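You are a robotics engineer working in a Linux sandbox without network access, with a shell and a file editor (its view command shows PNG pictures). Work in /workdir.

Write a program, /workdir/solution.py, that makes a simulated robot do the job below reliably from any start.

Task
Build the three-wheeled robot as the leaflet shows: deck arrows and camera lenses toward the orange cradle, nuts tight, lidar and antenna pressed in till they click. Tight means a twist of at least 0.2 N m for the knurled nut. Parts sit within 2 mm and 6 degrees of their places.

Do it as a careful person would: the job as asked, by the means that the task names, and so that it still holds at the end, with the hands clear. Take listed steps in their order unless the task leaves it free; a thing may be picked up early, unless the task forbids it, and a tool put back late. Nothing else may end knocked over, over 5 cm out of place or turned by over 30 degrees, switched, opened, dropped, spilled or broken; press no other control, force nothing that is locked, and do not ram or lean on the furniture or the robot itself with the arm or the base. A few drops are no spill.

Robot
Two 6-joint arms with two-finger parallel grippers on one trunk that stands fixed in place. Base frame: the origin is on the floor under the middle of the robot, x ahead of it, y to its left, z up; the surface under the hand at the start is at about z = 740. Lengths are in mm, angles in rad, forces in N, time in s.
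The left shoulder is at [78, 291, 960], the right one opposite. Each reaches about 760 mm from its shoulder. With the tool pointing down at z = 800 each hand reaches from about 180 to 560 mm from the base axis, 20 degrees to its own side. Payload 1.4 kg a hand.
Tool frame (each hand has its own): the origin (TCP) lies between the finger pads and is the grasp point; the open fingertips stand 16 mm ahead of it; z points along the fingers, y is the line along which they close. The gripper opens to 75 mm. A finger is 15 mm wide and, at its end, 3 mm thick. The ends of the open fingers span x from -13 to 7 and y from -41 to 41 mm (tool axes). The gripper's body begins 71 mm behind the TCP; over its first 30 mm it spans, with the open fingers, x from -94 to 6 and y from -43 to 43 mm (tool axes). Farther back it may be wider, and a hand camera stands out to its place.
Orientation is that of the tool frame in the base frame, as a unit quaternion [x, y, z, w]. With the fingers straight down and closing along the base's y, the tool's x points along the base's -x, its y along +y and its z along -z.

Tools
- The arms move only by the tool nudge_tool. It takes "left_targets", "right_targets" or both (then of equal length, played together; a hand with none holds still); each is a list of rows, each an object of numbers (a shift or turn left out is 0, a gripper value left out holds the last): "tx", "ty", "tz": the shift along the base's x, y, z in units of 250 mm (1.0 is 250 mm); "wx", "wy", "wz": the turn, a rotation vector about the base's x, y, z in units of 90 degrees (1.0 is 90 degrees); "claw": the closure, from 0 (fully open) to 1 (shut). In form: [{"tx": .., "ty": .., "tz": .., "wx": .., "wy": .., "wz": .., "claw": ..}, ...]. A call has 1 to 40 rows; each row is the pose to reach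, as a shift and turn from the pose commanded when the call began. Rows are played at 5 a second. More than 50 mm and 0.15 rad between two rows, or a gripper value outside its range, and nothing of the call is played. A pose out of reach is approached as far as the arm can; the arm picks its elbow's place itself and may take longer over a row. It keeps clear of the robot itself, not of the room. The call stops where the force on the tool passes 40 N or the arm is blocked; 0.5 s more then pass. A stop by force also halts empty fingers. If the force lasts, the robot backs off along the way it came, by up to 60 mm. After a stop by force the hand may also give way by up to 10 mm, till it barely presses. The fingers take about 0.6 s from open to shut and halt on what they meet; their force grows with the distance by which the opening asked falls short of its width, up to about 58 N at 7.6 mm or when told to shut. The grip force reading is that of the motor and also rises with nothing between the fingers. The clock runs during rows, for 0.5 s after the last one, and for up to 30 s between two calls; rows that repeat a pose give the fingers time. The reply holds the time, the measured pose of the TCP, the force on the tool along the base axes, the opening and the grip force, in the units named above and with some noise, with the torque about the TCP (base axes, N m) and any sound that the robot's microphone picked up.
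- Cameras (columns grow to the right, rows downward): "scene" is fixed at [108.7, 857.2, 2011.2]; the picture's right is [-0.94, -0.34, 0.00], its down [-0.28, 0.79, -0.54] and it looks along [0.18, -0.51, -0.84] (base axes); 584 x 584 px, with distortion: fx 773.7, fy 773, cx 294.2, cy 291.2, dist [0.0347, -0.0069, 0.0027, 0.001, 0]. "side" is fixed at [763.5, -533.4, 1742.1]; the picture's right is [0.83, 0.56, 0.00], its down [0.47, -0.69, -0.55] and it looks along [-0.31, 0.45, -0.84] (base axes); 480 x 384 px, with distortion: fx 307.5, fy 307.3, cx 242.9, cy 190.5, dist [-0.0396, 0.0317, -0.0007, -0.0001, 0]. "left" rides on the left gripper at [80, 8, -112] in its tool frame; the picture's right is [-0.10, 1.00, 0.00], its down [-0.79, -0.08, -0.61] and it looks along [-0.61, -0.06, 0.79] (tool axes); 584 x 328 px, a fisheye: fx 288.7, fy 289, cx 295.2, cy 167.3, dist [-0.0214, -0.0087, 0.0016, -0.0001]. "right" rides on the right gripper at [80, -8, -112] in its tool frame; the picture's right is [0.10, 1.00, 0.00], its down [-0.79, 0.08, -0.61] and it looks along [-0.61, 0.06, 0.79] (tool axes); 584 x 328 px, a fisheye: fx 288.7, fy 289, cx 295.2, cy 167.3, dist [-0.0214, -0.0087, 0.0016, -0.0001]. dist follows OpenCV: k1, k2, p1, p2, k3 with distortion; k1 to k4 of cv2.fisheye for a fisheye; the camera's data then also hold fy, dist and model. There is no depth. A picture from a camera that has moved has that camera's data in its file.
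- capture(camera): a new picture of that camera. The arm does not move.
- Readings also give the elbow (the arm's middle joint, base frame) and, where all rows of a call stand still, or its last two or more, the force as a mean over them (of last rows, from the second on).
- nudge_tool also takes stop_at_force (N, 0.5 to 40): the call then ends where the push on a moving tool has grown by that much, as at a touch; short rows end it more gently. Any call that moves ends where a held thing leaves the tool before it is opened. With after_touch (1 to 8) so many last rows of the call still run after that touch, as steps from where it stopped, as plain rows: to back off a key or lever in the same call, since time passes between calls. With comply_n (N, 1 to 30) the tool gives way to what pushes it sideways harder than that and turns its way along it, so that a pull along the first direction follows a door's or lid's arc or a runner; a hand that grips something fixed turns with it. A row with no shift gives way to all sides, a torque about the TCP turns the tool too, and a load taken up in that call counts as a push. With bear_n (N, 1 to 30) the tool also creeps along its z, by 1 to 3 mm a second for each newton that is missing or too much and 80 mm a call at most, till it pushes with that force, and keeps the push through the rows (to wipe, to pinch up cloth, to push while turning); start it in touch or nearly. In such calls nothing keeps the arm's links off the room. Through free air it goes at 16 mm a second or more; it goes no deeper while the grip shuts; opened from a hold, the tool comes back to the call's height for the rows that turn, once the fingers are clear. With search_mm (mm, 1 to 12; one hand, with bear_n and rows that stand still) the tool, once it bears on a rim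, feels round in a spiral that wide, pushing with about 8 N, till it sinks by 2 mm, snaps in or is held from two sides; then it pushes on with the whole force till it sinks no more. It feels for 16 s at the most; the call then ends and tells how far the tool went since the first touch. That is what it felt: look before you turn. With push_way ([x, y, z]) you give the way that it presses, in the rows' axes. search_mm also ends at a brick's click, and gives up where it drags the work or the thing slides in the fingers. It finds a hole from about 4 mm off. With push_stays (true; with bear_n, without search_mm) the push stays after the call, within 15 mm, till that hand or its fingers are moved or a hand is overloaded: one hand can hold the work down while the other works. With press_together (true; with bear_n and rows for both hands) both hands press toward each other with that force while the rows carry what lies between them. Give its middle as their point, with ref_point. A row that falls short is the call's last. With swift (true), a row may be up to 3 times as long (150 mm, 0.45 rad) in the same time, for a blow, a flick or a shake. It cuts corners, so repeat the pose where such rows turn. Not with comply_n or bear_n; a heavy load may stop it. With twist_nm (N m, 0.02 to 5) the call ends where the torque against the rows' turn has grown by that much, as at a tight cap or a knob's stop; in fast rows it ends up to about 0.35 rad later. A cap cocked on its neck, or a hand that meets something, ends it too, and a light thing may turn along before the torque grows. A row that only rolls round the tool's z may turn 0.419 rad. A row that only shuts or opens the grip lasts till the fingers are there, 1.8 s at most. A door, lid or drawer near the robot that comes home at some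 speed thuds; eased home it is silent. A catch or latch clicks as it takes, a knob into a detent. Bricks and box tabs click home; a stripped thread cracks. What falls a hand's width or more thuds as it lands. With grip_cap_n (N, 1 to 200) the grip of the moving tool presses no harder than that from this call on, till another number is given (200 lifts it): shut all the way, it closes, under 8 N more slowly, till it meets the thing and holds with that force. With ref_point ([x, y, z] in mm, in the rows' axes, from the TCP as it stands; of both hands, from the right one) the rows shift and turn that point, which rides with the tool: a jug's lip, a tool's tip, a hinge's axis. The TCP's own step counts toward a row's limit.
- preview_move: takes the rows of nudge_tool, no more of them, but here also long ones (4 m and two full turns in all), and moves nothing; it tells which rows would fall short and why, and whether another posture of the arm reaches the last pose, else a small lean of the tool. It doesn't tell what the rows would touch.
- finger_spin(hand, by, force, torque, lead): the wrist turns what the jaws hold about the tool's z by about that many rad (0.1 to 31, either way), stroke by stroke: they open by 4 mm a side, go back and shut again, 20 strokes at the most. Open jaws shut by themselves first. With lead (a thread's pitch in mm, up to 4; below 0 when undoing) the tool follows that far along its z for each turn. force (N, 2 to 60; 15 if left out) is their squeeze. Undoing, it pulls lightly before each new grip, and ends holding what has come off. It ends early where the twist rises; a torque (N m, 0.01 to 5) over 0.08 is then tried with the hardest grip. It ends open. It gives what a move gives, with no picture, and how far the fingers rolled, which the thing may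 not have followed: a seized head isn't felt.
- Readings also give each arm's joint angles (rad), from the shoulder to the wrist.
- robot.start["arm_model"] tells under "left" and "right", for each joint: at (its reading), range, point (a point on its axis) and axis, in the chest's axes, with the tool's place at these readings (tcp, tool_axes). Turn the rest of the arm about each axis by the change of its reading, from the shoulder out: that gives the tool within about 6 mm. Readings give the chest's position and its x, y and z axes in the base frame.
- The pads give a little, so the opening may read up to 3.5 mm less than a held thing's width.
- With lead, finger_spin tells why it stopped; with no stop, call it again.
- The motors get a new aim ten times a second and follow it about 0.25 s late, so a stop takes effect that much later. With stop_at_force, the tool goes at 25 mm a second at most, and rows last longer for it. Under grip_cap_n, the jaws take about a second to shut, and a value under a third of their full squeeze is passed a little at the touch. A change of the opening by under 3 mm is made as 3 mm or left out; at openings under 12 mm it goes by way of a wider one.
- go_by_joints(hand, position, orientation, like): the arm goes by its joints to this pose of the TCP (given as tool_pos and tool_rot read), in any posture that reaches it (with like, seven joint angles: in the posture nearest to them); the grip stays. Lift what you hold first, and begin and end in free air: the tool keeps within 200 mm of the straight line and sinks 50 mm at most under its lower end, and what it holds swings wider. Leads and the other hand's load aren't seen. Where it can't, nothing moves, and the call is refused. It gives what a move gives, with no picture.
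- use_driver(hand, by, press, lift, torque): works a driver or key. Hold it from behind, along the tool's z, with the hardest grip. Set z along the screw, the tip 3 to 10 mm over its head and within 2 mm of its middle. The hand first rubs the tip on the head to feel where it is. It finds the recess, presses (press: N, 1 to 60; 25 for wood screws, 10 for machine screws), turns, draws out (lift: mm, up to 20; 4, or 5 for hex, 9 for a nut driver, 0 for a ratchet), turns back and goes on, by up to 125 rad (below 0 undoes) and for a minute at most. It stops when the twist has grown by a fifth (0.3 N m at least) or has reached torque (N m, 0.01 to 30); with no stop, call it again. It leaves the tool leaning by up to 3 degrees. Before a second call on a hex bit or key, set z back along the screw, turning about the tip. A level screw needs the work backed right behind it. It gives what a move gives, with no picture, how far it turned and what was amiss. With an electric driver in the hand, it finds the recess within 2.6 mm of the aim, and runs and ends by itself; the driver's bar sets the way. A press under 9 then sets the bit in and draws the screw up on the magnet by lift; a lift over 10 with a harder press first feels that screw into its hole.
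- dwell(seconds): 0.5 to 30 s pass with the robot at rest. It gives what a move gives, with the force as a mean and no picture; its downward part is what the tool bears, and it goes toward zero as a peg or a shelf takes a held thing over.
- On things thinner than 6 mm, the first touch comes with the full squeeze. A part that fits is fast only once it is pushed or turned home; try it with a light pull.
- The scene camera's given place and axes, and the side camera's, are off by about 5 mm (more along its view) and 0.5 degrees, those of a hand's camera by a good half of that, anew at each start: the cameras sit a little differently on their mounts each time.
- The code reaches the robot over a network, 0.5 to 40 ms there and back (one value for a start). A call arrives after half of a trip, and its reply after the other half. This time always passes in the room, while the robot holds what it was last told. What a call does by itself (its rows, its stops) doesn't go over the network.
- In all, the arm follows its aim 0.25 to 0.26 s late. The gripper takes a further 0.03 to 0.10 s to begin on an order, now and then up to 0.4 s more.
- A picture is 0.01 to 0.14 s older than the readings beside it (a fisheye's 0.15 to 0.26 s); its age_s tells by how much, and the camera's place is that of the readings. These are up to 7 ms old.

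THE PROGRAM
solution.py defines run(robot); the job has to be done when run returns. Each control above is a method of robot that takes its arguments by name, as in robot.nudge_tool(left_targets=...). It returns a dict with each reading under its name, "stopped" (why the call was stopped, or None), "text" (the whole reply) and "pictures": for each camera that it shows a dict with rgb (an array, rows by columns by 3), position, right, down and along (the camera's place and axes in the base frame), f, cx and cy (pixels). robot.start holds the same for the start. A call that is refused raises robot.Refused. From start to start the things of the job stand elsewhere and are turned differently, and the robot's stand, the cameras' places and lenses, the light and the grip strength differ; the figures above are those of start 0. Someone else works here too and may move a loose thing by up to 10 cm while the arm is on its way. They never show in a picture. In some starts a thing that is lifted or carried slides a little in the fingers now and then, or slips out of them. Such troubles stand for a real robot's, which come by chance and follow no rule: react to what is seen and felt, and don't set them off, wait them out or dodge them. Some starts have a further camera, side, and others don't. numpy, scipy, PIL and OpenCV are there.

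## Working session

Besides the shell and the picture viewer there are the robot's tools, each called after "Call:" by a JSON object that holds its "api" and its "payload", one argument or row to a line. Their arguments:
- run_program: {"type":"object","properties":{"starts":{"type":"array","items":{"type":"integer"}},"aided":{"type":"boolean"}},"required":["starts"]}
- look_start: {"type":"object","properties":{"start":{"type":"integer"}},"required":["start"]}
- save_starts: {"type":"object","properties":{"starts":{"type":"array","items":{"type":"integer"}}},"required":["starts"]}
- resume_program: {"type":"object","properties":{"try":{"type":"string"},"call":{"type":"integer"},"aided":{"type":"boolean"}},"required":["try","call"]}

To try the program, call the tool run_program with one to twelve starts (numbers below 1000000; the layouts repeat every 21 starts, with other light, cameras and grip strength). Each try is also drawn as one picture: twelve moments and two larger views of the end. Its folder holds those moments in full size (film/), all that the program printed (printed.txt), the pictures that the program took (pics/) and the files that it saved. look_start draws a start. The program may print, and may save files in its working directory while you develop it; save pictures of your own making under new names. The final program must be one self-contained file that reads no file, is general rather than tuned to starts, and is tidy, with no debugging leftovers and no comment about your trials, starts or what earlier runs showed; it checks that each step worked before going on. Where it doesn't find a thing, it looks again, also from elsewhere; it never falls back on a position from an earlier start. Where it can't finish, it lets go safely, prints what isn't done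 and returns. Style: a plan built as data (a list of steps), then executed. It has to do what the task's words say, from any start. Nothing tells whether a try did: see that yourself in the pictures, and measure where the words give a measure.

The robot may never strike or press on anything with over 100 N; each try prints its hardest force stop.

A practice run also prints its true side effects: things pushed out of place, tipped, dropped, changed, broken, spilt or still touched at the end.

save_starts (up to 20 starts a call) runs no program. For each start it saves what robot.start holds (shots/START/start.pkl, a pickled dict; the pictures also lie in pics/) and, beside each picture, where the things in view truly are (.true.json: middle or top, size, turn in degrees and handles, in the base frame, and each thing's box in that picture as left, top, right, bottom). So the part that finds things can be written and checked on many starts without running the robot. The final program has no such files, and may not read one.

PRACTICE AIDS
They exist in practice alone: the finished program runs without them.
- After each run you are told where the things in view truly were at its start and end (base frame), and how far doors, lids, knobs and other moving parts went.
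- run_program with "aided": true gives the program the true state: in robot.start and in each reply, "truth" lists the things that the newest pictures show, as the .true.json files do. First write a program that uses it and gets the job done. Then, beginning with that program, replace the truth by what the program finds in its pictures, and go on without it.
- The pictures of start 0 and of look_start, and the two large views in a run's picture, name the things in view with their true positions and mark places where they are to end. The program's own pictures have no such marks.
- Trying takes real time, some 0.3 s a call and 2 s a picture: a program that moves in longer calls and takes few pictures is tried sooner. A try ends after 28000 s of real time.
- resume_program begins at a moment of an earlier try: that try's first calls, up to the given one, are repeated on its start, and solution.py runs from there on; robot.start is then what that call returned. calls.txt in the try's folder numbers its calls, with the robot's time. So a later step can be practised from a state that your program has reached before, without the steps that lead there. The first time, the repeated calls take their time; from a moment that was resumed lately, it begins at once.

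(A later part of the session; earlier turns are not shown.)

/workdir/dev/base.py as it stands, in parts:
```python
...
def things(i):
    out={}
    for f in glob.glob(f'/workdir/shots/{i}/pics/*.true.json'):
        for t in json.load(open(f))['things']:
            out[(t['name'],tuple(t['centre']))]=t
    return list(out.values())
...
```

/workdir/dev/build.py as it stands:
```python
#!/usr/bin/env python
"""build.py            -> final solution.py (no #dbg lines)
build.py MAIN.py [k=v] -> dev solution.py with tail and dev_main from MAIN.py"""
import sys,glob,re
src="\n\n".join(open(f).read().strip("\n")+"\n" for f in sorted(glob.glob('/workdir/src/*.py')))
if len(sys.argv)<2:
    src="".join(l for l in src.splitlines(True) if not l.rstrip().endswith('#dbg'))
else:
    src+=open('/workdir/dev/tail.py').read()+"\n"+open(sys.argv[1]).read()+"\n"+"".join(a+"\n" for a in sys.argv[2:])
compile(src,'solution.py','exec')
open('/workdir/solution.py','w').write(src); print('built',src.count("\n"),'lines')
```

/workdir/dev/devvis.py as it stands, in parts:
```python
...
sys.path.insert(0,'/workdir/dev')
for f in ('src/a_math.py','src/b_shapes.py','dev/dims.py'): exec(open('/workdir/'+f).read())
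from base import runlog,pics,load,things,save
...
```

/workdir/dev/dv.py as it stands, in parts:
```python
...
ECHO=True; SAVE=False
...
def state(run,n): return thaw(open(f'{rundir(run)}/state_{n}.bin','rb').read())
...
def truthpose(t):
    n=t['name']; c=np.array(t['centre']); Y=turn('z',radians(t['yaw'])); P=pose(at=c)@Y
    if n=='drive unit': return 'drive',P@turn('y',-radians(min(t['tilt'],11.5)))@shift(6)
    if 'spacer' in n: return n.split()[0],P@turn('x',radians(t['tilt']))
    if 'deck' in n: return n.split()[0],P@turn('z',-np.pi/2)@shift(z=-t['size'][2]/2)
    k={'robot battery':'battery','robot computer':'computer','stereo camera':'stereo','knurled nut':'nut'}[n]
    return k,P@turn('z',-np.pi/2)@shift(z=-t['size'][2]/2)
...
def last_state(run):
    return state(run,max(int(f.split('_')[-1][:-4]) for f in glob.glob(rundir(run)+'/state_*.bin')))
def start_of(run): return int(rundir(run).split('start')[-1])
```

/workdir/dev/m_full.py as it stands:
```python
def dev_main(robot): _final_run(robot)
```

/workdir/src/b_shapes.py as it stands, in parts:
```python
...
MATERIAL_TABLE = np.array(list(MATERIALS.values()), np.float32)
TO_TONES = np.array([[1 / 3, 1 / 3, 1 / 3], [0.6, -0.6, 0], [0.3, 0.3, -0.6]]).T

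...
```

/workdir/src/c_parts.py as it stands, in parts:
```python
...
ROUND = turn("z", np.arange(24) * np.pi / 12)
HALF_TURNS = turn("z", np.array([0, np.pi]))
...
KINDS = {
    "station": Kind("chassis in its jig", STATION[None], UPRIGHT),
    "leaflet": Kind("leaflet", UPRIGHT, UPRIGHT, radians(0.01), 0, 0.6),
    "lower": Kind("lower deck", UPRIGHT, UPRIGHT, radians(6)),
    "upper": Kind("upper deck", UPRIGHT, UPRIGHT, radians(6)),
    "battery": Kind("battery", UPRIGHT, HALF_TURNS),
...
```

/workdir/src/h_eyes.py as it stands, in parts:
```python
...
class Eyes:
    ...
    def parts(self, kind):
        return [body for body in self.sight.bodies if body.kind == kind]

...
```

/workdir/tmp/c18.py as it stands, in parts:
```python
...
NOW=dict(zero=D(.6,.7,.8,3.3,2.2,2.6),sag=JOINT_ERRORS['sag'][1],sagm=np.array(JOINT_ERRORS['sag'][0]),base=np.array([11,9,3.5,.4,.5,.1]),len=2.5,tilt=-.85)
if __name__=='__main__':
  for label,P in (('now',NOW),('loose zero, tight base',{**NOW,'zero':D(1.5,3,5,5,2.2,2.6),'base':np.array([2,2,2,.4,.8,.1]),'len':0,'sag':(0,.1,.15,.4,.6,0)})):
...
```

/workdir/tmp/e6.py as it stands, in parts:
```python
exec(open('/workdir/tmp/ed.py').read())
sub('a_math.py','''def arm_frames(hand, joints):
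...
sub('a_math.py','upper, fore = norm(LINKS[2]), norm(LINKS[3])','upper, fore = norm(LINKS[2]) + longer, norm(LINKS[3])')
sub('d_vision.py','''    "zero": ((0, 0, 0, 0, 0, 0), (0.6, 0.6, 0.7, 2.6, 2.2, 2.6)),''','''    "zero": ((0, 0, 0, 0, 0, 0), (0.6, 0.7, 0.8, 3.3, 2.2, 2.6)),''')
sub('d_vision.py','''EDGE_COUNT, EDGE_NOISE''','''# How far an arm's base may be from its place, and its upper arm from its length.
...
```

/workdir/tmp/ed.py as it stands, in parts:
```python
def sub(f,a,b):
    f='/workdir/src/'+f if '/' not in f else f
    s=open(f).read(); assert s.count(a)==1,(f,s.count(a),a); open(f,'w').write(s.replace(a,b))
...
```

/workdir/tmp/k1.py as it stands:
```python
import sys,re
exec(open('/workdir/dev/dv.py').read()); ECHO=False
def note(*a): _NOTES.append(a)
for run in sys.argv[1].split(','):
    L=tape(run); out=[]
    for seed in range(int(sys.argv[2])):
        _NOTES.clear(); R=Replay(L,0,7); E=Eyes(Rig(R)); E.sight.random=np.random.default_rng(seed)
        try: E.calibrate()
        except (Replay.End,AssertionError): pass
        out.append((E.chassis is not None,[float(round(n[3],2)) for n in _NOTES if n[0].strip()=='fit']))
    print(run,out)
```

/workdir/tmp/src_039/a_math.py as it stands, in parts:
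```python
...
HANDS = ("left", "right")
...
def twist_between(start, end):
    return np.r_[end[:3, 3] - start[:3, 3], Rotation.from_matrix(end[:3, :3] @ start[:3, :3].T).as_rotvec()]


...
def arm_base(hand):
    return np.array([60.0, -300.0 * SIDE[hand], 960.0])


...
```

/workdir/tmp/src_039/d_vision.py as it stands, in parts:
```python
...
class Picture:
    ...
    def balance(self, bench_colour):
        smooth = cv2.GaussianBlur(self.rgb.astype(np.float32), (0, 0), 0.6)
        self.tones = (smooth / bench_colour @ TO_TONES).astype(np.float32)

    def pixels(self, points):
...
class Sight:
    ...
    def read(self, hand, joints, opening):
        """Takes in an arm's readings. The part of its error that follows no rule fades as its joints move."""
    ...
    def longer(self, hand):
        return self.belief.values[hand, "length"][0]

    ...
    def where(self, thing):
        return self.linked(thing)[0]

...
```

```bash
cd /workdir; python - <<'E'
exec(open('tmp/ed.py').read())
sub('d_vision.py','''        smooth = cv2.GaussianBlur(self.rgb.astype(np.float32), (0, 0), 0.6)
        self.tones = (smooth / bench_colour @ TO_TONES).astype(np.float32)
''','''        """Works out the tones. Where the light is too much for the camera, it is taken to be white."""
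        raw = self.rgb.astype(np.float32)
        whites, clipped = raw / bench_colour / WHITE, np.clip((raw - 238) / 12, 0, 1)
        whites += clipped * (np.maximum(whites.max(2), clipped.min(2))[..., None] - whites)
        self.tones = cv2.GaussianBlur((whites * WHITE @ TO_TONES).astype(np.float32), (0, 0), 0.6)
''')
sub('b_shapes.py','''TO_TONES = ''','''WHITE = np.array([1.68, 1.63, 1.59])
TO_TONES = ''')
E
cat > tmp/s1.py <<'E'
# compare surveyed states with the truth of their layout
exec(open('/workdir/dev/dv.py').read()); ECHO=False
def compare(E,start):
    S=E.sight; out=[]; errs=[]
    for t in things(start%21):
        k,P=truthpose(t); bs=E.parts(k)
        if not bs: out.append(f'{k} MISSING'); continue
        b=min(bs,key=lambda b:norm((S.where(b)-P)[:3,3])); F=S.where(b); d=(F-P)[:3,3]
        tr=KINDS[k].turns if k!='stereo' else HALF_TURNS
        a=np.degrees(min(norm(twist_between(F,P@T)[3:]) for T in tr)) if len(tr)<len(ROUND) else np.degrees(np.arccos(min(1,abs(F[:3,2]@P[:3,2]))))
        errs.append((k,d,a))
    m=np.median([d for _,d,_ in errs],0)
    out+=[f'{k}{(d-m).round().astype(int).tolist()}/{a:.0f}' for k,d,a in errs if norm(d-m)>6 or a>8]
    for k in ('lidar','antenna','nut'):
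        for b in E.parts(k):
            F=S.where(b)
            if k!='nut' or min(norm((F-truthpose(t)[1])[:3,3]) for t in things(start%21) if t['name']=='knurled nut')>20: out.append(f'{k[:3]}@{F[:3,3].round().astype(int).tolist()}{np.degrees(np.arccos(F[2,2])):.0f}')
    return f'{start} med {m.round(1)} '+' '.join(out)
if __name__=='__main__':
  for d in sorted(glob.glob(f'/workdir/runs/{sys.argv[1]}*')):
    r=d.split('/')[-1].replace('start','')
    st=sorted(int(f.split('_')[-1][:-4]) for f in glob.glob(d+'/state_*.bin'))
    if not st: continue
    E=state(r,st[0]); print(compare(E,start_of(r)))
    print('     ',' | '.join(f"{np.degrees(E.sight.belief.values[h,'zero']).round(1)} {(E.sight.belief.values[h,'base'][:3,3]-arm_base(h)).round()} {E.sight.longer(h):.0f}" for h in HANDS))
E
python tmp/s1.py 040; python tmp/k1.py 040_183,040_175,039 1; grep -c . runs/040_start176/notes.txt; grep "found\|candidate" runs/040_start176/notes.txt | grep -B8 -A3 None | cut -c1-120
```

```text
169 med [11.8  3.8 -1. ] lid@[773, -400, 738]1 ant@[626, -356, 754]0 nut@[543, -454, 738]2
      [-0.3 -0.7  0.4 -4.4 -0.8  0. ] [-5.  5. -0.] 2 | [-0.4 -0.1  1.5 -6.4 -0.7  5.2] [-8.  2.  2.] 3
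172 med [ 2.2 -3.8 -0.8] drive[0, 1, -1]/14 drive[1, 0, 0]/14 lid@[309, -577, 740]1 ant@[566, -464, 753]0 nut@[746, -382, 739]2
      [-0.1  0.5  0.6 -1.8 -0.2 -4.4] [-3. -0. -1.] 0 | [ 1.   0.5  0.3 -2.5  3.5 -1.8] [-7.  1.  1.] -0
174 med [-3.1 -2.4 -0.8] drive[1, 0, 0]/15 lid@[631, -484, 740]2 ant@[561, -362, 754]1 nut@[489, -481, 739]2
      [-0.1  0.7  0.1 -1.1  0.6 -2.8] [-7.  2. -0.] -1 | [ 0.  -0.1  0.2  2.4  0.9 -2. ] [ 7.  3. -3.] -1
175 med [-7.  -6.6  0.2] long[-1, -1, 0]/9 lid@[315, -486, 741]1 ant@[606, -518, 753]0 nut@[644, -229, 739]3
      [-0.2  0.6 -0.  -0.1  1.  -2.7] [-4.  0.  0.] -1 | [ 0.1  0.8 -0.5 -1.9  0.7 -5.1] [-17.  -2.   6.] -5
176 med [-1.8 -0.1 -0.6] drive[1, 0, 1]/9 drive[1, -1, 0]/14 lid@[313, -462, 739]2 ant@[562, -361, 753]0 nut@[613, -80, 740]5
      [-1.2  0.1  0.1  1.2 -3.5 -1.7] [ 5. -1. -2.] 0 | [0.3 0.6 0.5 0.7 1.1 1.9] [ 4. -1. -0.] -1
177 med [ 6.4 -0.4 -0.5] drive[0, 0, 0]/19 drive[0, 1, 0]/17 lid@[650, -462, 739]1 ant@[670, -361, 753]0 nut@[431, -451, 739]1
      [-0.5  0.   0.1  0.4 -1.8  0.2] [ 9. -3. -2.] 0 | [ 0.7  0.1 -0.1 -3.9  2.1  0.6] [-12.  -0.   0.] 1
180 med [ 5.2  0.3 -0.5] lid@[354, -431, 739]1 ant@[470, -360, 753]0 nut@[584, -341, 739]2
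      [-0.3  0.1  0.3 -2.  -1.7 -1.4] [-2. -2.  0.] -0 | [ 0.6  0.4  0.5 -2.6  2.   3.5] [-5. -1.  1.] -1
185 med [ 3.8 -0.3 -0.6] lid@[341, -402, 738]1 ant@[518, -311, 753]0 nut@[536, -440, 738]1
      [ 0.3  0.3  0.  -2.5  1.8 -2.7] [-8.  4.  0.] -1 | [ 0.2  0.2  0.8  1.8  1.3 -2.4] [13.  4. -1.] -2
186 med [-0.4  2.9 -0.9] drive[3, 3, 1]/9 lid@[426, -511, 738]1 ant@[564, -458, 752]0 nut@[303, -129, 740]1
      [-0.3  0.9 -0.6 -2.1 -0.3 -3.4] [-10.   7.   1.] -1 | [-0.5  0.2 -0.1  0.1 -1.3  0.5] [-1.  2. -1.] -1
187 med [-5.1 -2.2 -0.7] drive[0, 0, 0]/10 lid@[232, -353, 740]16 ant@[510, -312, 753]0 nut@[318, -452, 739]3
      [-0.1  0.5  0.8  1.7  2.1 -9.3] [ 4. 10.  0.] -0 | [ 0.5  0.  -0.1  3.4  1.6  2.7] [ 8. -2. -4.] -1
188 med [-1.7  3.2 -0.9] drive[-1, 1, 1]/20 drive[0, 1, 1]/16 lid@[565, -402, 741]20 ant@[663, -357, 753]0 nut@[379, -17, 740]2
      [-0.3  0.3  0.   0.8 -0.7  2.1] [4. 2. 0.] -1 | [ 0.4  0.7  0.2 -3.4  1.2  3.9] [-15.   1.   1.] 1
040_183 [(True, [0.76, 0.7, 0.12, 0.02, 0.71, 0.76, 0.09, 0.78, 0.71, 0.12, 0.01, 0.71, 0.76, 0.09])]
040_175 [(True, [0.8, 0.7, 0.42, 0.02, 0.67, 0.78, 0.18, 0.07, 0.8, 0.69, 0.29, 0.03, 0.68, 0.77, 0.09, 0.06])]
039 [(True, [0.71, 0.59, 0.67, 0.58, 0.07, 0.07, 0.62, 0.69, 0.69, 0.59, 0.7, 0.62, 0.09, 0.06, 0.6, 0.69])]
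384
[61 159s]   candidate drive [910.15 123.1  774.63] 960.77 1.30 0.00
[61 159s]   candidate drive [898.64 118.04 766.77] 874.73 1.38 0.00
[61 163s]   candidate drive [ 291.88 -452.31  763.88] 1682.09 0.27 0.00
[61 164s]   candidate drive [ 288.79 -436.25  772.93] 1966.91 0.28 0.10
[61 164s]   candidate drive [900.5  101.89 775.58] 1144.83 1.51 0.00
[61 164s]   candidate drive [902.07  78.63 771.27] 844.44 1.51 0.00
[61 169s]   candidate drive [906.5    8.22 766.56] 622.38 0.97 0.22
[61 169s]   candidate drive [911.19  32.83 778.66] 564.33 1.01 0.00
[61 169s] found drive None
[61 172s]   candidate long [306.28 -73.84 765.22] 3861.88 1.94 0.82
[61 173s] found long [306.58 -74.32 763.6 ]
[61 176s]   candidate long [ 565.47 -441.68  765.33] 2797.21 1.63 0.81
```

```bash
cd /workdir; tail -1 runs/035_start95/printed.txt; python dev/build.py dev/m_full.py TIME_CAP=11000 MAX_MISHAPS=5; rm -rf tmp/src_041; cp -r src tmp/src_041; df -h /workdir | tail -1; du -sh runs; free -m
```

```text
calls 1065 pics 215 real 3833s in calls 3666s
built 2719 lines
/dev/vda        252G  6.0G   76G   8% /
4.0G	runs
               total        used        free      shared  buff/cache   available
Mem:            3984         373        3470          13         365        3611
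Swap:              0           0           0
```

Call:
{"api": "run_program", "payload": {
  "starts": [211,214,217,218,219,220,222,225,227,228,229,230]
}}

```text
start 211: the program ran to its end; ended at 1678 s after 1066 calls; force stops 0; side effects: none; picture: runs/041_start211/film.png
truly, at the start (base frame, mm): drive unit middle [398.0, 478.0, 761.0], turned -109.0 degrees; drive unit middle [331.0, 258.0, 761.0], turned 105.0 degrees; drive unit middle [354.0, 69.0, 761.0], turned 111.0 degrees; short spacer middle [379.0, -290.0, 755.0], turned 103.0 degrees; short spacer middle [449.0, -526.0, 755.0], turned 94.0 degrees; short spacer middle [448.0, -144.0, 755.0], turned 166.0 degrees; long spacer middle [384.0, -61.0, 765.0], turned 72.0 degrees; long spacer middle [445.0, -477.0, 765.0], turned -46.0 degrees; long spacer middle [380.0, -208.0, 765.0], turned 178.0 degrees; lower deck middle [624.0, 243.0, 760.0], turned 180.0 degrees; upper deck middle [570.0, -205.0, 761.0], turned -90.0 degrees; robot battery middle [594.0, 485.0, 755.0], turned -121.0 degrees; robot computer middle [724.0, 411.0, 751.0], turned -70.0 degrees; stereo camera middle [424.0, -402.0, 754.0], turned 61.0 degrees; knurled nut middle [338.0, -82.0, 748.0], turned -121.0 degrees; knurled nut middle [430.0, -307.0, 748.0], turned 172.0 degrees
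truly, at the end (base frame, mm): drive unit middle [561.0, 92.0, 785.0], turned 61.0 degrees; drive unit middle [562.0, -34.0, 785.0], turned -60.0 degrees; drive unit middle [453.0, 29.0, 785.0], turned -180.0 degrees; short spacer middle [492.0, 85.0, 785.0], turned 169.0 degrees; short spacer middle [493.0, -29.0, 785.0], turned -174.0 degrees; short spacer middle [592.0, 29.0, 785.0], turned 164.0 degrees; long spacer middle [592.0, 29.0, 829.0], turned 24.0 degrees; long spacer middle [493.0, -28.0, 829.0], turned 83.0 degrees; long spacer middle [492.0, 86.0, 829.0], turned 173.0 degrees; lower deck middle [526.0, 29.0, 809.0], turned -90.0 degrees; upper deck middle [525.0, 29.0, 863.0], turned -90.0 degrees; robot battery middle [534.0, 29.0, 819.0], turned 90.0 degrees; robot computer middle [475.0, 28.0, 815.0], turned -89.0 degrees; stereo camera middle [424.0, -402.0, 754.0], turned 61.0 degrees; knurled nut middle [592.0, 29.0, 867.0], turned -135.0 degrees; knurled nut middle [492.0, 86.0, 867.0], turned 131.0 degrees
Trying again: the fingers catch on something beside the nut.
Trying again: the fingers catch on something beside the nut.
Trying again: the fingers catch on something beside the nut.
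Trying again: the fingers catch on something beside the nut.
Trying again: the fingers catch on something beside the nut.
Trying again: the fingers catch on something beside the nut.
Giving up: the nut could not be fitted.
Not fitted: nut, antenna, lidar, stereo camera
calls 1066 pics 212 real 2776s in calls 2478s

start 214: the program ran to its end; ended at 1199 s after 743 calls; force stops 0; side effects: none; picture: runs/041_start214/film.png
truly, at the start (base frame, mm): drive unit middle [363.0, 390.0, 761.0], turned 154.0 degrees; drive unit middle [292.0, 208.0, 767.0], turned 175.0 degrees; drive unit middle [271.0, 70.0, 761.0], turned 101.0 degrees; short spacer middle [386.0, 61.0, 755.0], turned -102.0 degrees; short spacer middle [333.0, -16.0, 755.0], turned 57.0 degrees; short spacer middle [407.0, -340.0, 755.0], turned -28.0 degrees; long spacer middle [342.0, -214.0, 765.0], turned -4.0 degrees; long spacer middle [331.0, -174.0, 765.0], turned 42.0 degrees; long spacer middle [261.0, -267.0, 747.0], turned -76.0 degrees; lower deck middle [520.0, 165.0, 760.0], turned -90.0 degrees; upper deck middle [551.0, -329.0, 761.0], turned -89.0 degrees; robot battery middle [623.0, 432.0, 755.0], turned 53.0 degrees; robot computer middle [740.0, 309.0, 751.0], turned -80.0 degrees; stereo camera middle [416.0, -576.0, 754.0], turned 46.0 degrees; knurled nut middle [349.0, -409.0, 748.0], turned 110.0 degrees; knurled nut middle [406.0, -467.0, 748.0], turned 37.0 degrees
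truly, at the end (base frame, mm): drive unit middle [512.0, -8.0, 785.0], turned 60.0 degrees; drive unit middle [511.0, -134.0, 785.0], turned -60.0 degrees; drive unit middle [403.0, -71.0, 785.0], turned 180.0 degrees; short spacer middle [541.0, -72.0, 785.0], turned -24.0 degrees; short spacer middle [442.0, -14.0, 785.0], turned 76.0 degrees; short spacer middle [442.0, -128.0, 785.0], turned -174.0 degrees; long spacer middle [442.0, -14.0, 829.0], turned 72.0 degrees; long spacer middle [541.0, -71.0, 829.0], turned 40.0 degrees; long spacer middle [442.0, -128.0, 829.0], turned 50.0 degrees; lower deck middle [476.0, -71.0, 809.0], turned -90.0 degrees; upper deck middle [475.0, -71.0, 863.0], turned -90.0 degrees; robot battery middle [484.0, -71.0, 820.0], turned -90.0 degrees; robot computer middle [424.0, -71.0, 815.0], turned -91.0 degrees; stereo camera middle [416.0, -576.0, 754.0], turned 46.0 degrees; knurled nut middle [443.0, -14.0, 873.0], turned 107.0 degrees; knurled nut middle [406.0, -467.0, 748.0], turned 37.0 degrees
Trying again: the fingers catch on something beside the nut.
Trying again: the right arm does not reach that far.
Trying again: the right arm does not reach that far.
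Trying again: the right arm does not reach that far.
Trying again: the right arm does not reach that far.
Trying again: the right arm does not reach that far.
Trying again: the right arm does not reach that far.
Giving up: the nut could not be fitted.
Not fitted: nut, nut, antenna, lidar, stereo camera
calls 743 pics 158 real 1917s in calls 1661s

start 217: the program ran to its end; ended at 1889 s after 1163 calls; force stops 0; side effects: none; picture: runs/041_start217/film.png
truly, at the start (base frame, mm): drive unit middle [535.0, 377.0, 761.0], turned -18.0 degrees; drive unit middle [391.0, 155.0, 771.0], turned 180.0 degrees; drive unit middle [391.0, 70.0, 771.0], turned 180.0 degrees; short spacer middle [372.0, -78.0, 755.0], turned 85.0 degrees; short spacer middle [450.0, -476.0, 755.0], turned -131.0 degrees; short spacer middle [415.0, -280.0, 755.0], turned -19.0 degrees; long spacer middle [394.0, -459.0, 765.0], turned 111.0 degrees; long spacer middle [417.0, -634.0, 765.0], turned -85.0 degrees; long spacer middle [570.0, -458.0, 756.0], turned 171.0 degrees; lower deck middle [603.0, 211.0, 756.0], turned 7.0 degrees; upper deck middle [570.0, -355.0, 761.0], turned -90.0 degrees; robot battery middle [363.0, -21.0, 755.0], turned -25.0 degrees; robot computer middle [435.0, 303.0, 751.0], turned 78.0 degrees; stereo camera middle [397.0, -168.0, 754.0], turned 96.0 degrees; knurled nut middle [340.0, -169.0, 748.0], turned 167.0 degrees; knurled nut middle [439.0, -535.0, 748.0], turned -120.0 degrees
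truly, at the end (base frame, mm): drive unit middle [560.0, -58.0, 785.0], turned 60.0 degrees; drive unit middle [561.0, -183.0, 785.0], turned -60.0 degrees; drive unit middle [452.0, -120.0, 785.0], turned 180.0 degrees; short spacer middle [590.0, -120.0, 785.0], turned 72.0 degrees; short spacer middle [491.0, -178.0, 785.0], turned -95.0 degrees; short spacer middle [491.0, -63.0, 785.0], turned -122.0 degrees; long spacer middle [491.0, -63.0, 829.0], turned 146.0 degrees; long spacer middle [491.0, -178.0, 829.0], turned 7.0 degrees; long spacer middle [590.0, -120.0, 829.0], turned 125.0 degrees; lower deck middle [525.0, -121.0, 809.0], turned -90.0 degrees; upper deck middle [524.0, -121.0, 863.0], turned -90.0 degrees; robot battery middle [532.0, -121.0, 819.0], turned 90.0 degrees; robot computer middle [473.0, -121.0, 815.0], turned 90.0 degrees; stereo camera middle [466.0, -121.0, 872.0], turned -90.0 degrees; knurled nut middle [491.0, -63.0, 867.0], turned 133.0 degrees; knurled nut middle [491.0, -177.0, 867.0], turned -93.0 degrees
Trying again: the fingers do not get down beside the nut.
The robot is built.
calls 1163 pics 229 real 3224s in calls 2915s

start 218: the program ran to its end; ended at 1852 s after 1151 calls; force stops 0; side effects: none; picture: runs/041_start218/film.png
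truly, at the start (base frame, mm): drive unit middle [502.0, 519.0, 761.0], turned 10.0 degrees; drive unit middle [502.0, 445.0, 761.0], turned 4.0 degrees; drive unit middle [286.0, 175.0, 761.0], turned 83.0 degrees; short spacer middle [295.0, 87.0, 755.0], turned -75.0 degrees; short spacer middle [343.0, -379.0, 755.0], turned 54.0 degrees; short spacer middle [610.0, -322.0, 755.0], turned 50.0 degrees; long spacer middle [268.0, -319.0, 765.0], turned -48.0 degrees; long spacer middle [308.0, -74.0, 765.0], turned 158.0 degrees; long spacer middle [569.0, -442.0, 765.0], turned 30.0 degrees; lower deck middle [559.0, 250.0, 760.0], turned -180.0 degrees; upper deck middle [520.0, -205.0, 761.0], turned -90.0 degrees; robot battery middle [417.0, 311.0, 755.0], turned 103.0 degrees; robot computer middle [413.0, 492.0, 751.0], turned -63.0 degrees; stereo camera middle [369.0, -125.0, 754.0], turned -100.0 degrees; knurled nut middle [359.0, -212.0, 748.0], turned 160.0 degrees; knurled nut middle [670.0, -409.0, 748.0], turned 48.0 degrees
truly, at the end (base frame, mm): drive unit middle [513.0, 91.0, 785.0], turned 58.0 degrees; drive unit middle [510.0, -34.0, 785.0], turned -61.0 degrees; drive unit middle [402.0, 32.0, 785.0], turned 178.0 degrees; short spacer middle [541.0, 27.0, 785.0], turned -31.0 degrees; short spacer middle [441.0, -27.0, 785.0], turned 12.0 degrees; short spacer middle [444.0, 87.0, 785.0], turned 99.0 degrees; long spacer middle [445.0, 88.0, 829.0], turned -79.0 degrees; long spacer middle [541.0, 28.0, 829.0], turned -144.0 degrees; long spacer middle [440.0, -27.0, 829.0], turned 68.0 degrees; lower deck middle [476.0, 30.0, 809.0], turned -92.0 degrees; upper deck middle [475.0, 30.0, 863.0], turned -91.0 degrees; robot battery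 middle [483.0, 30.0, 820.0], turned 88.0 degrees; robot computer middle [424.0, 32.0, 815.0], turned -92.0 degrees; stereo camera middle [417.0, 32.0, 872.0], turned -92.0 degrees; knurled nut middle [444.0, 88.0, 867.0], turned -142.0 degrees; knurled nut middle [441.0, -27.0, 867.0], turned 102.0 degrees
Trying again: the fingers do not hold the lidar as meant.
Trying again: the fingers do not hold the lidar as meant.
The robot is built.
calls 1151 pics 224 real 3187s in calls 2860s

start 219: the program ran to its end; ended at 1796 s after 1138 calls; force stops 0; side effects: none; picture: runs/041_start219/film.png
truly, at the start (base frame, mm): drive unit middle [376.0, 290.0, 761.0], turned 81.0 degrees; drive unit middle [423.0, 463.0, 761.0], turned -3.0 degrees; drive unit middle [400.0, 82.0, 761.0], turned 175.0 degrees; short spacer middle [420.0, -66.0, 755.0], turned 163.0 degrees; short spacer middle [438.0, -337.0, 755.0], turned 173.0 degrees; short spacer middle [523.0, -336.0, 755.0], turned -42.0 degrees; long spacer middle [420.0, 16.0, 765.0], turned -125.0 degrees; long spacer middle [363.0, -14.0, 765.0], turned 17.0 degrees; long spacer middle [482.0, -362.0, 765.0], turned 52.0 degrees; lower deck middle [586.0, 269.0, 760.0], turned -163.0 degrees; upper deck middle [620.0, -205.0, 761.0], turned -90.0 degrees; robot battery middle [564.0, 457.0, 755.0], turned 82.0 degrees; robot computer middle [757.0, 462.0, 751.0], turned -168.0 degrees; stereo camera middle [478.0, -259.0, 754.0], turned -87.0 degrees; knurled nut middle [736.0, 122.0, 748.0], turned 138.0 degrees; knurled nut middle [496.0, -126.0, 748.0], turned 166.0 degrees
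truly, at the end (base frame, mm): drive unit middle [610.0, -33.0, 785.0], turned -60.0 degrees; drive unit middle [610.0, 93.0, 785.0], turned 59.0 degrees; drive unit middle [502.0, 30.0, 785.0], turned 180.0 degrees; short spacer middle [640.0, 30.0, 785.0], turned 115.0 degrees; short spacer middle [541.0, -28.0, 785.0], turned 112.0 degrees; short spacer middle [541.0, 87.0, 785.0], turned 67.0 degrees; long spacer middle [640.0, 29.0, 829.0], turned -134.0 degrees; long spacer middle [541.0, 87.0, 829.0], turned -46.0 degrees; long spacer middle [541.0, -27.0, 829.0], turned 36.0 degrees; lower deck middle [574.0, 30.0, 809.0], turned -90.0 degrees; upper deck middle [574.0, 29.0, 863.0], turned -90.0 degrees; robot battery middle [582.0, 30.0, 819.0], turned 90.0 degrees; robot computer middle [523.0, 30.0, 815.0], turned 90.0 degrees; stereo camera middle [478.0, -259.0, 754.0], turned -87.0 degrees; knurled nut middle [541.0, -27.0, 873.0], turned 83.0 degrees; knurled nut middle [640.0, 30.0, 867.0], turned 111.0 degrees
Trying again: the right arm was stopped: right hand out of reach, approached as far as the arm can.
Trying again: the left arm was stopped: stopped in row 4 (left hand): the held thing left the tool; the commanded pose is now the measured one.
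Trying again: the left arm was stopped: stopped in row 1 (left hand): the held thing left the tool; the commanded pose is now the measured one.
Trying again: the fingers do not get down beside the nut.
Trying again: the fingers catch on something beside the nut.
Trying again: the fingers catch on something beside the nut.
Trying again: the fingers catch on something beside the nut.
Trying again: the fingers catch on something beside the nut.
Trying again: the fingers catch on something beside the nut.
Giving up: the nut could not be fitted.
Not fitted: nut, antenna, lidar, stereo camera
calls 1138 pics 214 real 2923s in calls 2633s

start 220: the program ran to its end; ended at 1585 s after 937 calls; force stops 0; side effects: none; picture: runs/041_start220/film.png
truly, at the start (base frame, mm): drive unit middle [391.0, 440.0, 771.0], turned 180.0 degrees; drive unit middle [517.0, 462.0, 761.0], turned -23.0 degrees; drive unit middle [465.0, 352.0, 761.0], turned -2.0 degrees; short spacer middle [368.0, 99.0, 755.0], turned -31.0 degrees; short spacer middle [461.0, -267.0, 755.0], turned -93.0 degrees; short spacer middle [457.0, -365.0, 755.0], turned 46.0 degrees; long spacer middle [450.0, -179.0, 765.0], turned 168.0 degrees; long spacer middle [610.0, -255.0, 747.0], turned -25.0 degrees; long spacer middle [350.0, -192.0, 771.0], turned -154.0 degrees; lower deck middle [623.0, 302.0, 760.0], turned -179.0 degrees; upper deck middle [570.0, -155.0, 761.0], turned -90.0 degrees; robot battery middle [778.0, 411.0, 755.0], turned 47.0 degrees; robot computer middle [631.0, 490.0, 751.0], turned -46.0 degrees; stereo camera middle [344.0, -408.0, 754.0], turned 128.0 degrees; knurled nut middle [430.0, -73.0, 748.0], turned -48.0 degrees; knurled nut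 middle [446.0, -122.0, 748.0], turned -88.0 degrees
truly, at the end (base frame, mm): drive unit middle [453.0, 82.0, 785.0], turned 179.0 degrees; drive unit middle [566.0, 140.0, 788.0], turned 60.0 degrees; drive unit middle [560.0, 17.0, 788.0], turned -61.0 degrees; short spacer middle [368.0, 99.0, 755.0], turned -31.0 degrees; short spacer middle [461.0, -267.0, 755.0], turned -93.0 degrees; short spacer middle [457.0, -365.0, 755.0], turned 46.0 degrees; long spacer middle [450.0, -179.0, 765.0], turned 168.0 degrees; long spacer middle [610.0, -255.0, 747.0], turned -25.0 degrees; long spacer middle [350.0, -192.0, 771.0], turned -154.0 degrees; lower deck middle [623.0, 302.0, 760.0], turned -179.0 degrees; upper deck middle [570.0, -155.0, 761.0], turned -90.0 degrees; robot battery middle [778.0, 411.0, 755.0], turned 47.0 degrees; robot computer middle [631.0, 490.0, 751.0], turned -46.0 degrees; stereo camera middle [344.0, -408.0, 754.0], turned 128.0 degrees; knurled nut middle [449.0, -104.0, 748.0], turned -57.0 degrees; knurled nut middle [448.0, -131.0, 748.0], turned -99.0 degrees
Trying again: the drive unit does not sit right.
Trying again: the drive unit does not sit right.
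Trying again: the drive unit does not sit right.
Trying again: the drive unit does not sit right.
Trying again: the fingers do not hold the drive unit as meant.
Trying again: the drive unit does not sit right.
Giving up: the drive unit could not be fitted.
Not fitted: drive unit, short spacer, short spacer, short spacer, lower deck, computer, battery, long spacer, long spacer, long spacer, upper deck, nut, nut, nut, antenna, lidar, stereo camera
calls 937 pics 244 real 1644s in calls 1295s

start 222: the program ran to its end; ended at 1825 s after 1107 calls; force stops 0; side effects: none; picture: runs/041_start222/film.png
truly, at the start (base frame, mm): drive unit middle [241.0, 390.0, 771.0], turned 180.0 degrees; drive unit middle [282.0, 250.0, 761.0], turned 93.0 degrees; drive unit middle [203.0, 150.0, 761.0], turned -86.0 degrees; short spacer middle [528.0, 3.0, 755.0], turned 99.0 degrees; short spacer middle [455.0, -314.0, 747.0], turned 174.0 degrees; short spacer middle [305.0, -242.0, 755.0], turned 117.0 degrees; long spacer middle [293.0, -310.0, 765.0], turned -78.0 degrees; long spacer middle [540.0, -296.0, 765.0], turned -65.0 degrees; long spacer middle [515.0, -433.0, 765.0], turned 70.0 degrees; lower deck middle [452.0, 271.0, 760.0], turned 169.0 degrees; upper deck middle [420.0, -205.0, 761.0], turned -90.0 degrees; robot battery middle [272.0, 478.0, 755.0], turned -144.0 degrees; robot computer middle [527.0, 445.0, 751.0], turned -178.0 degrees; stereo camera middle [276.0, -156.0, 754.0], turned 14.0 degrees; knurled nut middle [240.0, -33.0, 748.0], turned 3.0 degrees; knurled nut middle [574.0, -84.0, 748.0], turned 116.0 degrees
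truly, at the end (base frame, mm): drive unit middle [410.0, -34.0, 785.0], turned -60.0 degrees; drive unit middle [302.0, 31.0, 785.0], turned 180.0 degrees; drive unit middle [412.0, 92.0, 785.0], turned 59.0 degrees; short spacer middle [441.0, 29.0, 785.0], turned 138.0 degrees; short spacer middle [341.0, -27.0, 785.0], turned 64.0 degrees; short spacer middle [343.0, 87.0, 785.0], turned -67.0 degrees; long spacer middle [343.0, 87.0, 829.0], turned 18.0 degrees; long spacer middle [441.0, 28.0, 829.0], turned 29.0 degrees; long spacer middle [341.0, -27.0, 829.0], turned 142.0 degrees; lower deck middle [374.0, 30.0, 809.0], turned -91.0 degrees; upper deck middle [375.0, 30.0, 863.0], turned -91.0 degrees; robot battery middle [382.0, 30.0, 819.0], turned 89.0 degrees; robot computer middle [322.0, 30.0, 815.0], turned -91.0 degrees; stereo camera middle [317.0, 30.0, 872.0], turned -90.0 degrees; knurled nut middle [343.0, 87.0, 867.0], turned 72.0 degrees; knurled nut middle [441.0, 29.0, 867.0], turned 129.0 degrees
The robot is built.
calls 1107 pics 229 real 3171s in calls 2813s

start 225: the program ran to its end; ended at 963 s after 585 calls; force stops 0; side effects: none; picture: runs/041_start225/film.png
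truly, at the start (base frame, mm): drive unit middle [391.0, 440.0, 771.0], turned 180.0 degrees; drive unit middle [402.0, 582.0, 761.0], turned -62.0 degrees; drive unit middle [447.0, 259.0, 761.0], turned -41.0 degrees; short spacer middle [415.0, -57.0, 755.0], turned 46.0 degrees; short spacer middle [457.0, -217.0, 755.0], turned 90.0 degrees; short spacer middle [376.0, 149.0, 755.0], turned -73.0 degrees; long spacer middle [426.0, -284.0, 765.0], turned 54.0 degrees; long spacer middle [472.0, -273.0, 765.0], turned 14.0 degrees; long spacer middle [439.0, -324.0, 765.0], turned -81.0 degrees; lower deck middle [612.0, 318.0, 760.0], turned -6.0 degrees; upper deck middle [570.0, -155.0, 761.0], turned -90.0 degrees; robot battery middle [601.0, 539.0, 755.0], turned 73.0 degrees; robot computer middle [472.0, 388.0, 751.0], turned 94.0 degrees; stereo camera middle [370.0, -416.0, 754.0], turned -31.0 degrees; knurled nut middle [383.0, -168.0, 748.0], turned 152.0 degrees; knurled nut middle [454.0, -134.0, 748.0], turned -174.0 degrees
truly, at the end (base frame, mm): drive unit middle [452.0, 80.0, 785.0], turned 179.0 degrees; drive unit middle [561.0, 143.0, 785.0], turned 59.0 degrees; drive unit middle [560.0, 17.0, 785.0], turned -61.0 degrees; short spacer middle [590.0, 79.0, 785.0], turned 70.0 degrees; short spacer middle [491.0, 23.0, 785.0], turned 89.0 degrees; long spacer middle [426.0, -284.0, 765.0], turned 54.0 degrees; long spacer middle [530.0, -248.0, 747.0], turned 60.0 degrees; long spacer middle [439.0, -324.0, 765.0], turned -81.0 degrees; lower deck middle [525.0, 80.0, 809.0], turned -91.0 degrees; upper deck middle [570.0, -155.0, 761.0], turned -90.0 degrees; robot battery middle [533.0, 81.0, 820.0], turned -91.0 degrees; robot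 computer middle [473.0, 81.0, 815.0], turned 89.0 degrees; stereo camera middle [370.0, -416.0, 754.0], turned -31.0 degrees; knurled nut middle [383.0, -168.0, 748.0], turned 152.0 degrees; knurled nut middle [454.0, -134.0, 748.0], turned -174.0 degrees; knurled nut middle [688.0, -376.0, 748.0], turned -12.0 degrees
Trying again: the right arm was stopped: stopped in row 7 (right hand): the held thing left the tool; the commanded pose is now the measured one.
Trying again: no grasp takes the long spacer to its place.
Trying again: no grasp takes the long spacer to its place.
Trying again: no grasp takes the long spacer to its place.
Trying again: no grasp takes the long spacer to its place.
Trying again: no grasp takes the long spacer to its place.
Giving up: the long spacer could not be fitted.
Not fitted: long spacer, long spacer, long spacer, upper deck, nut, nut, nut, antenna, lidar, stereo camera
calls 585 pics 132 real 1332s in calls 1043s

start 227: the program ran to its end; ended at 1449 s after 883 calls; force stops 0; side effects: none; picture: runs/041_start227/film.png
truly, at the start (base frame, mm): drive unit middle [291.0, 440.0, 771.0], turned 180.0 degrees; drive unit middle [291.0, 355.0, 771.0], turned 180.0 degrees; drive unit middle [291.0, 270.0, 771.0], turned 180.0 degrees; short spacer middle [253.0, 205.0, 755.0], turned -137.0 degrees; short spacer middle [603.0, -223.0, 755.0], turned -26.0 degrees; short spacer middle [229.0, -419.0, 755.0], turned 178.0 degrees; long spacer middle [268.0, 15.0, 765.0], turned 70.0 degrees; long spacer middle [253.0, 68.0, 765.0], turned 46.0 degrees; long spacer middle [294.0, -73.0, 747.0], turned -82.0 degrees; lower deck middle [470.0, 315.0, 760.0], turned -90.0 degrees; upper deck middle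 [470.0, -155.0, 761.0], turned -90.0 degrees; robot battery middle [577.0, 522.0, 755.0], turned -84.0 degrees; robot computer middle [351.0, 538.0, 751.0], turned -69.0 degrees; stereo camera middle [661.0, -317.0, 754.0], turned -127.0 degrees; knurled nut middle [587.0, -57.0, 748.0], turned 86.0 degrees; knurled nut middle [297.0, -318.0, 748.0], turned -114.0 degrees
truly, at the end (base frame, mm): drive unit middle [463.0, 142.0, 785.0], turned 58.0 degrees; drive unit middle [459.0, 16.0, 785.0], turned -62.0 degrees; drive unit middle [352.0, 82.0, 785.0], turned 178.0 degrees; short spacer middle [492.0, 77.0, 785.0], turned -108.0 degrees; short spacer middle [395.0, 138.0, 785.0], turned -35.0 degrees; short spacer middle [390.0, 23.0, 785.0], turned -170.0 degrees; long spacer middle [491.0, 78.0, 829.0], turned 113.0 degrees; long spacer middle [394.0, 138.0, 829.0], turned 31.0 degrees; long spacer middle [390.0, 23.0, 829.0], turned -126.0 degrees; lower deck middle [425.0, 80.0, 809.0], turned -92.0 degrees; upper deck middle [425.0, 80.0, 863.0], turned -92.0 degrees; robot battery middle [433.0, 80.0, 820.0], turned -92.0 degrees; robot computer middle [373.0, 81.0, 815.0], turned -92.0 degrees; stereo camera middle [661.0, -317.0, 754.0], turned -127.0 degrees; knurled nut middle [491.0, 78.0, 867.0], turned 98.0 degrees; knurled nut middle [394.0, 138.0, 867.0], turned -45.0 degrees
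Trying again: the right arm does not reach that far.
Trying again: the right arm does not reach that far.
Trying again: the right arm does not reach that far.
Trying again: the right arm does not reach that far.
Trying again: the right arm does not reach that far.
Trying again: the right arm does not reach that far.
Giving up: the nut could not be fitted.
Not fitted: nut, antenna, lidar, stereo camera
calls 883 pics 179 real 2399s in calls 2111s

start 228: the program did not end by itself; ended at 103 s after 61 calls; force stops 0; side effects: none; picture: runs/041_start228/film.png
truly, at the start (base frame, mm): drive unit middle [322.0, 367.0, 761.0], turned -174.0 degrees; drive unit middle [341.0, 205.0, 771.0], turned 180.0 degrees; drive unit middle [341.0, 120.0, 771.0], turned 180.0 degrees; short spacer middle [349.0, -386.0, 755.0], turned -167.0 degrees; short spacer middle [294.0, -372.0, 761.0], turned 171.0 degrees; short spacer middle [667.0, -293.0, 755.0], turned -10.0 degrees; long spacer middle [626.0, -445.0, 765.0], turned 91.0 degrees; long spacer middle [392.0, -430.0, 765.0], turned -174.0 degrees; long spacer middle [275.0, -281.0, 765.0], turned -59.0 degrees; lower deck middle [512.0, 232.0, 759.0], turned 169.0 degrees; upper deck middle [520.0, -305.0, 761.0], turned -90.0 degrees; robot battery middle [670.0, 218.0, 755.0], turned 1.0 degrees; robot computer middle [786.0, 257.0, 751.0], turned 149.0 degrees; stereo camera middle [385.0, -285.0, 754.0], turned 110.0 degrees; knurled nut middle [353.0, -523.0, 748.0], turned -143.0 degrees; knurled nut middle [695.0, -334.0, 748.0], turned 7.0 degrees
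truly, at the end (base frame, mm): drive unit middle [322.0, 367.0, 761.0], turned -174.0 degrees; drive unit middle [341.0, 205.0, 771.0], turned 180.0 degrees; drive unit middle [341.0, 120.0, 771.0], turned 180.0 degrees; short spacer middle [349.0, -386.0, 755.0], turned -167.0 degrees; short spacer middle [294.0, -372.0, 761.0], turned 171.0 degrees; short spacer middle [667.0, -293.0, 755.0], turned -10.0 degrees; long spacer middle [626.0, -445.0, 765.0], turned 91.0 degrees; long spacer middle [392.0, -430.0, 765.0], turned -174.0 degrees; long spacer middle [275.0, -281.0, 765.0], turned -59.0 degrees; lower deck middle [512.0, 232.0, 759.0], turned 169.0 degrees; upper deck middle [520.0, -305.0, 761.0], turned -90.0 degrees; robot battery middle [670.0, 218.0, 755.0], turned 1.0 degrees; robot computer middle [786.0, 257.0, 751.0], turned 149.0 degrees; stereo camera middle [385.0, -285.0, 754.0], turned 110.0 degrees; knurled nut middle [353.0, -523.0, 748.0], turned -143.0 degrees; knurled nut middle [695.0, -334.0, 748.0], turned 7.0 degrees

start 229: the program ran to its end; ended at 1378 s after 857 calls; force stops 0; side effects: none; picture: runs/041_start229/film.png
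truly, at the start (base frame, mm): drive unit middle [296.0, 493.0, 761.0], turned 148.0 degrees; drive unit middle [291.0, 355.0, 771.0], turned 180.0 degrees; drive unit middle [291.0, 270.0, 771.0], turned 180.0 degrees; short spacer middle [253.0, 183.0, 755.0], turned 179.0 degrees; short spacer middle [319.0, -73.0, 755.0], turned -5.0 degrees; short spacer middle [354.0, -324.0, 755.0], turned -56.0 degrees; long spacer middle [301.0, -121.0, 765.0], turned -54.0 degrees; long spacer middle [612.0, -155.0, 765.0], turned -109.0 degrees; long spacer middle [327.0, -179.0, 765.0], turned 153.0 degrees; lower deck middle [454.0, 326.0, 760.0], turned 7.0 degrees; upper deck middle [470.0, -155.0, 761.0], turned -90.0 degrees; robot battery middle [425.0, 553.0, 755.0], turned 90.0 degrees; robot computer middle [646.0, 465.0, 751.0], turned 34.0 degrees; stereo camera middle [584.0, -412.0, 754.0], turned -51.0 degrees; knurled nut middle [350.0, -249.0, 748.0], turned -177.0 degrees; knurled nut middle [295.0, -12.0, 748.0], turned -66.0 degrees
truly, at the end (base frame, mm): drive unit middle [460.0, 142.0, 785.0], turned 61.0 degrees; drive unit middle [462.0, 17.0, 785.0], turned -60.0 degrees; drive unit middle [352.0, 79.0, 785.0], turned -180.0 degrees; short spacer middle [391.0, 137.0, 785.0], turned 159.0 degrees; short spacer middle [392.0, 22.0, 785.0], turned 140.0 degrees; long spacer middle [391.0, 137.0, 829.0], turned -49.0 degrees; long spacer middle [491.0, 80.0, 829.0], turned -116.0 degrees; long spacer middle [392.0, 22.0, 829.0], turned 79.0 degrees; lower deck middle [425.0, 79.0, 809.0], turned -90.0 degrees; upper deck middle [425.0, 79.0, 863.0], turned -90.0 degrees; robot battery middle [433.0, 80.0, 820.0], turned -90.0 degrees;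 robot computer middle [373.0, 79.0, 815.0], turned -90.0 degrees; stereo camera middle [584.0, -412.0, 754.0], turned -51.0 degrees; knurled nut middle [350.0, -249.0, 748.0], turned -177.0 degrees; knurled nut middle [491.0, 80.0, 873.0], turned -87.0 degrees; knurled nut middle [324.0, -449.0, 748.0], turned -110.0 degrees
Trying again: the right arm was stopped: stopped in row 9 (right hand): the held thing left the tool; the commanded pose is now the measured one.
Trying again: the fingers do not hold the computer as meant.
Trying again: the fingers do not hold the computer as meant.
Trying again: the fingers do not hold the computer as meant.
Trying again: the left arm was stopped: stopped in row 9 (left hand): the held thing left the tool; the commanded pose is now the measured one.
Trying again: the left arm does not reach that far.
Trying again: the left arm does not reach that far.
Trying again: the left arm does not reach that far.
Trying again: the left arm does not reach that far.
Trying again: the left arm does not reach that far.
Trying again: the left arm does not reach that far.
Giving up: the nut could not be fitted.
Not fitted: nut, nut, nut, antenna, lidar, stereo camera
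calls 857 pics 191 real 1736s in calls 1428s

start 230: the program ran to its end; ended at 2199 s after 1401 calls; force stops 0; side effects: none; picture: runs/041_start230/film.png
truly, at the start (base frame, mm): drive unit middle [368.0, 406.0, 761.0], turned -82.0 degrees; drive unit middle [441.0, 305.0, 771.0], turned 180.0 degrees; drive unit middle [377.0, 113.0, 761.0], turned -85.0 degrees; short spacer middle [483.0, -130.0, 755.0], turned -64.0 degrees; short spacer middle [445.0, -276.0, 755.0], turned 89.0 degrees; short spacer middle [463.0, -228.0, 755.0], turned 159.0 degrees; long spacer middle [372.0, -197.0, 765.0], turned -166.0 degrees; long spacer middle [405.0, -65.0, 765.0], turned 40.0 degrees; long spacer middle [493.0, -358.0, 765.0], turned -117.0 degrees; lower deck middle [620.0, 265.0, 760.0], turned -90.0 degrees; upper deck middle [620.0, -205.0, 761.0], turned -90.0 degrees; robot battery middle [720.0, 412.0, 755.0], turned 167.0 degrees; robot computer middle [755.0, 312.0, 751.0], turned 152.0 degrees; stereo camera middle [477.0, -464.0, 754.0], turned 104.0 degrees; knurled nut middle [451.0, -370.0, 748.0], turned -74.0 degrees; knurled nut middle [678.0, -440.0, 748.0], turned -79.0 degrees
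truly, at the end (base frame, mm): drive unit middle [613.0, 92.0, 785.0], turned 59.0 degrees; drive unit middle [612.0, -34.0, 785.0], turned -61.0 degrees; drive unit middle [503.0, 30.0, 785.0], turned 180.0 degrees; short spacer middle [642.0, 29.0, 785.0], turned -31.0 degrees; short spacer middle [543.0, -28.0, 785.0], turned 115.0 degrees; short spacer middle [543.0, 86.0, 785.0], turned 173.0 degrees; long spacer middle [543.0, 87.0, 829.0], turned -152.0 degrees; long spacer middle [642.0, 29.0, 829.0], turned 85.0 degrees; long spacer middle [543.0, -28.0, 829.0], turned -10.0 degrees; lower deck middle [576.0, 29.0, 809.0], turned -90.0 degrees; upper deck middle [576.0, 29.0, 863.0], turned -90.0 degrees; robot battery middle [584.0, 29.0, 819.0], turned 90.0 degrees; robot computer middle [525.0, 30.0, 815.0], turned 90.0 degrees; stereo camera middle [477.0, -464.0, 754.0], turned 104.0 degrees; knurled nut middle [543.0, 86.0, 867.0], turned -101.0 degrees; knurled nut middle [542.0, -28.0, 872.0], turned 180.0 degrees
Trying again: the fingers catch on something beside the nut.
Trying again: the left arm was stopped: stopped in row 8 (left hand): the held thing left the tool; the commanded pose is now the measured one.
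Trying again: the left arm was stopped: stopped in row 6 (left hand): the held thing left the tool; the commanded pose is now the measured one.
Trying again: the left arm was stopped: stopped in row 6 (left hand): the held thing left the tool; the commanded pose is now the measured one.
Trying again: the fingers catch on something beside the nut.
Trying again: the fingers catch on something beside the nut.
Trying again: the fingers catch on something beside the nut.
Trying again: the fingers catch on something beside the nut.
Trying again: the fingers catch on something beside the nut.
Trying again: the fingers catch on something beside the nut.
Trying again: the fingers catch on something beside the nut.
Giving up: the nut could not be fitted.
Not fitted: nut, antenna, lidar, stereo camera
calls 1401 pics 300 real 3224s in calls 2861s
```

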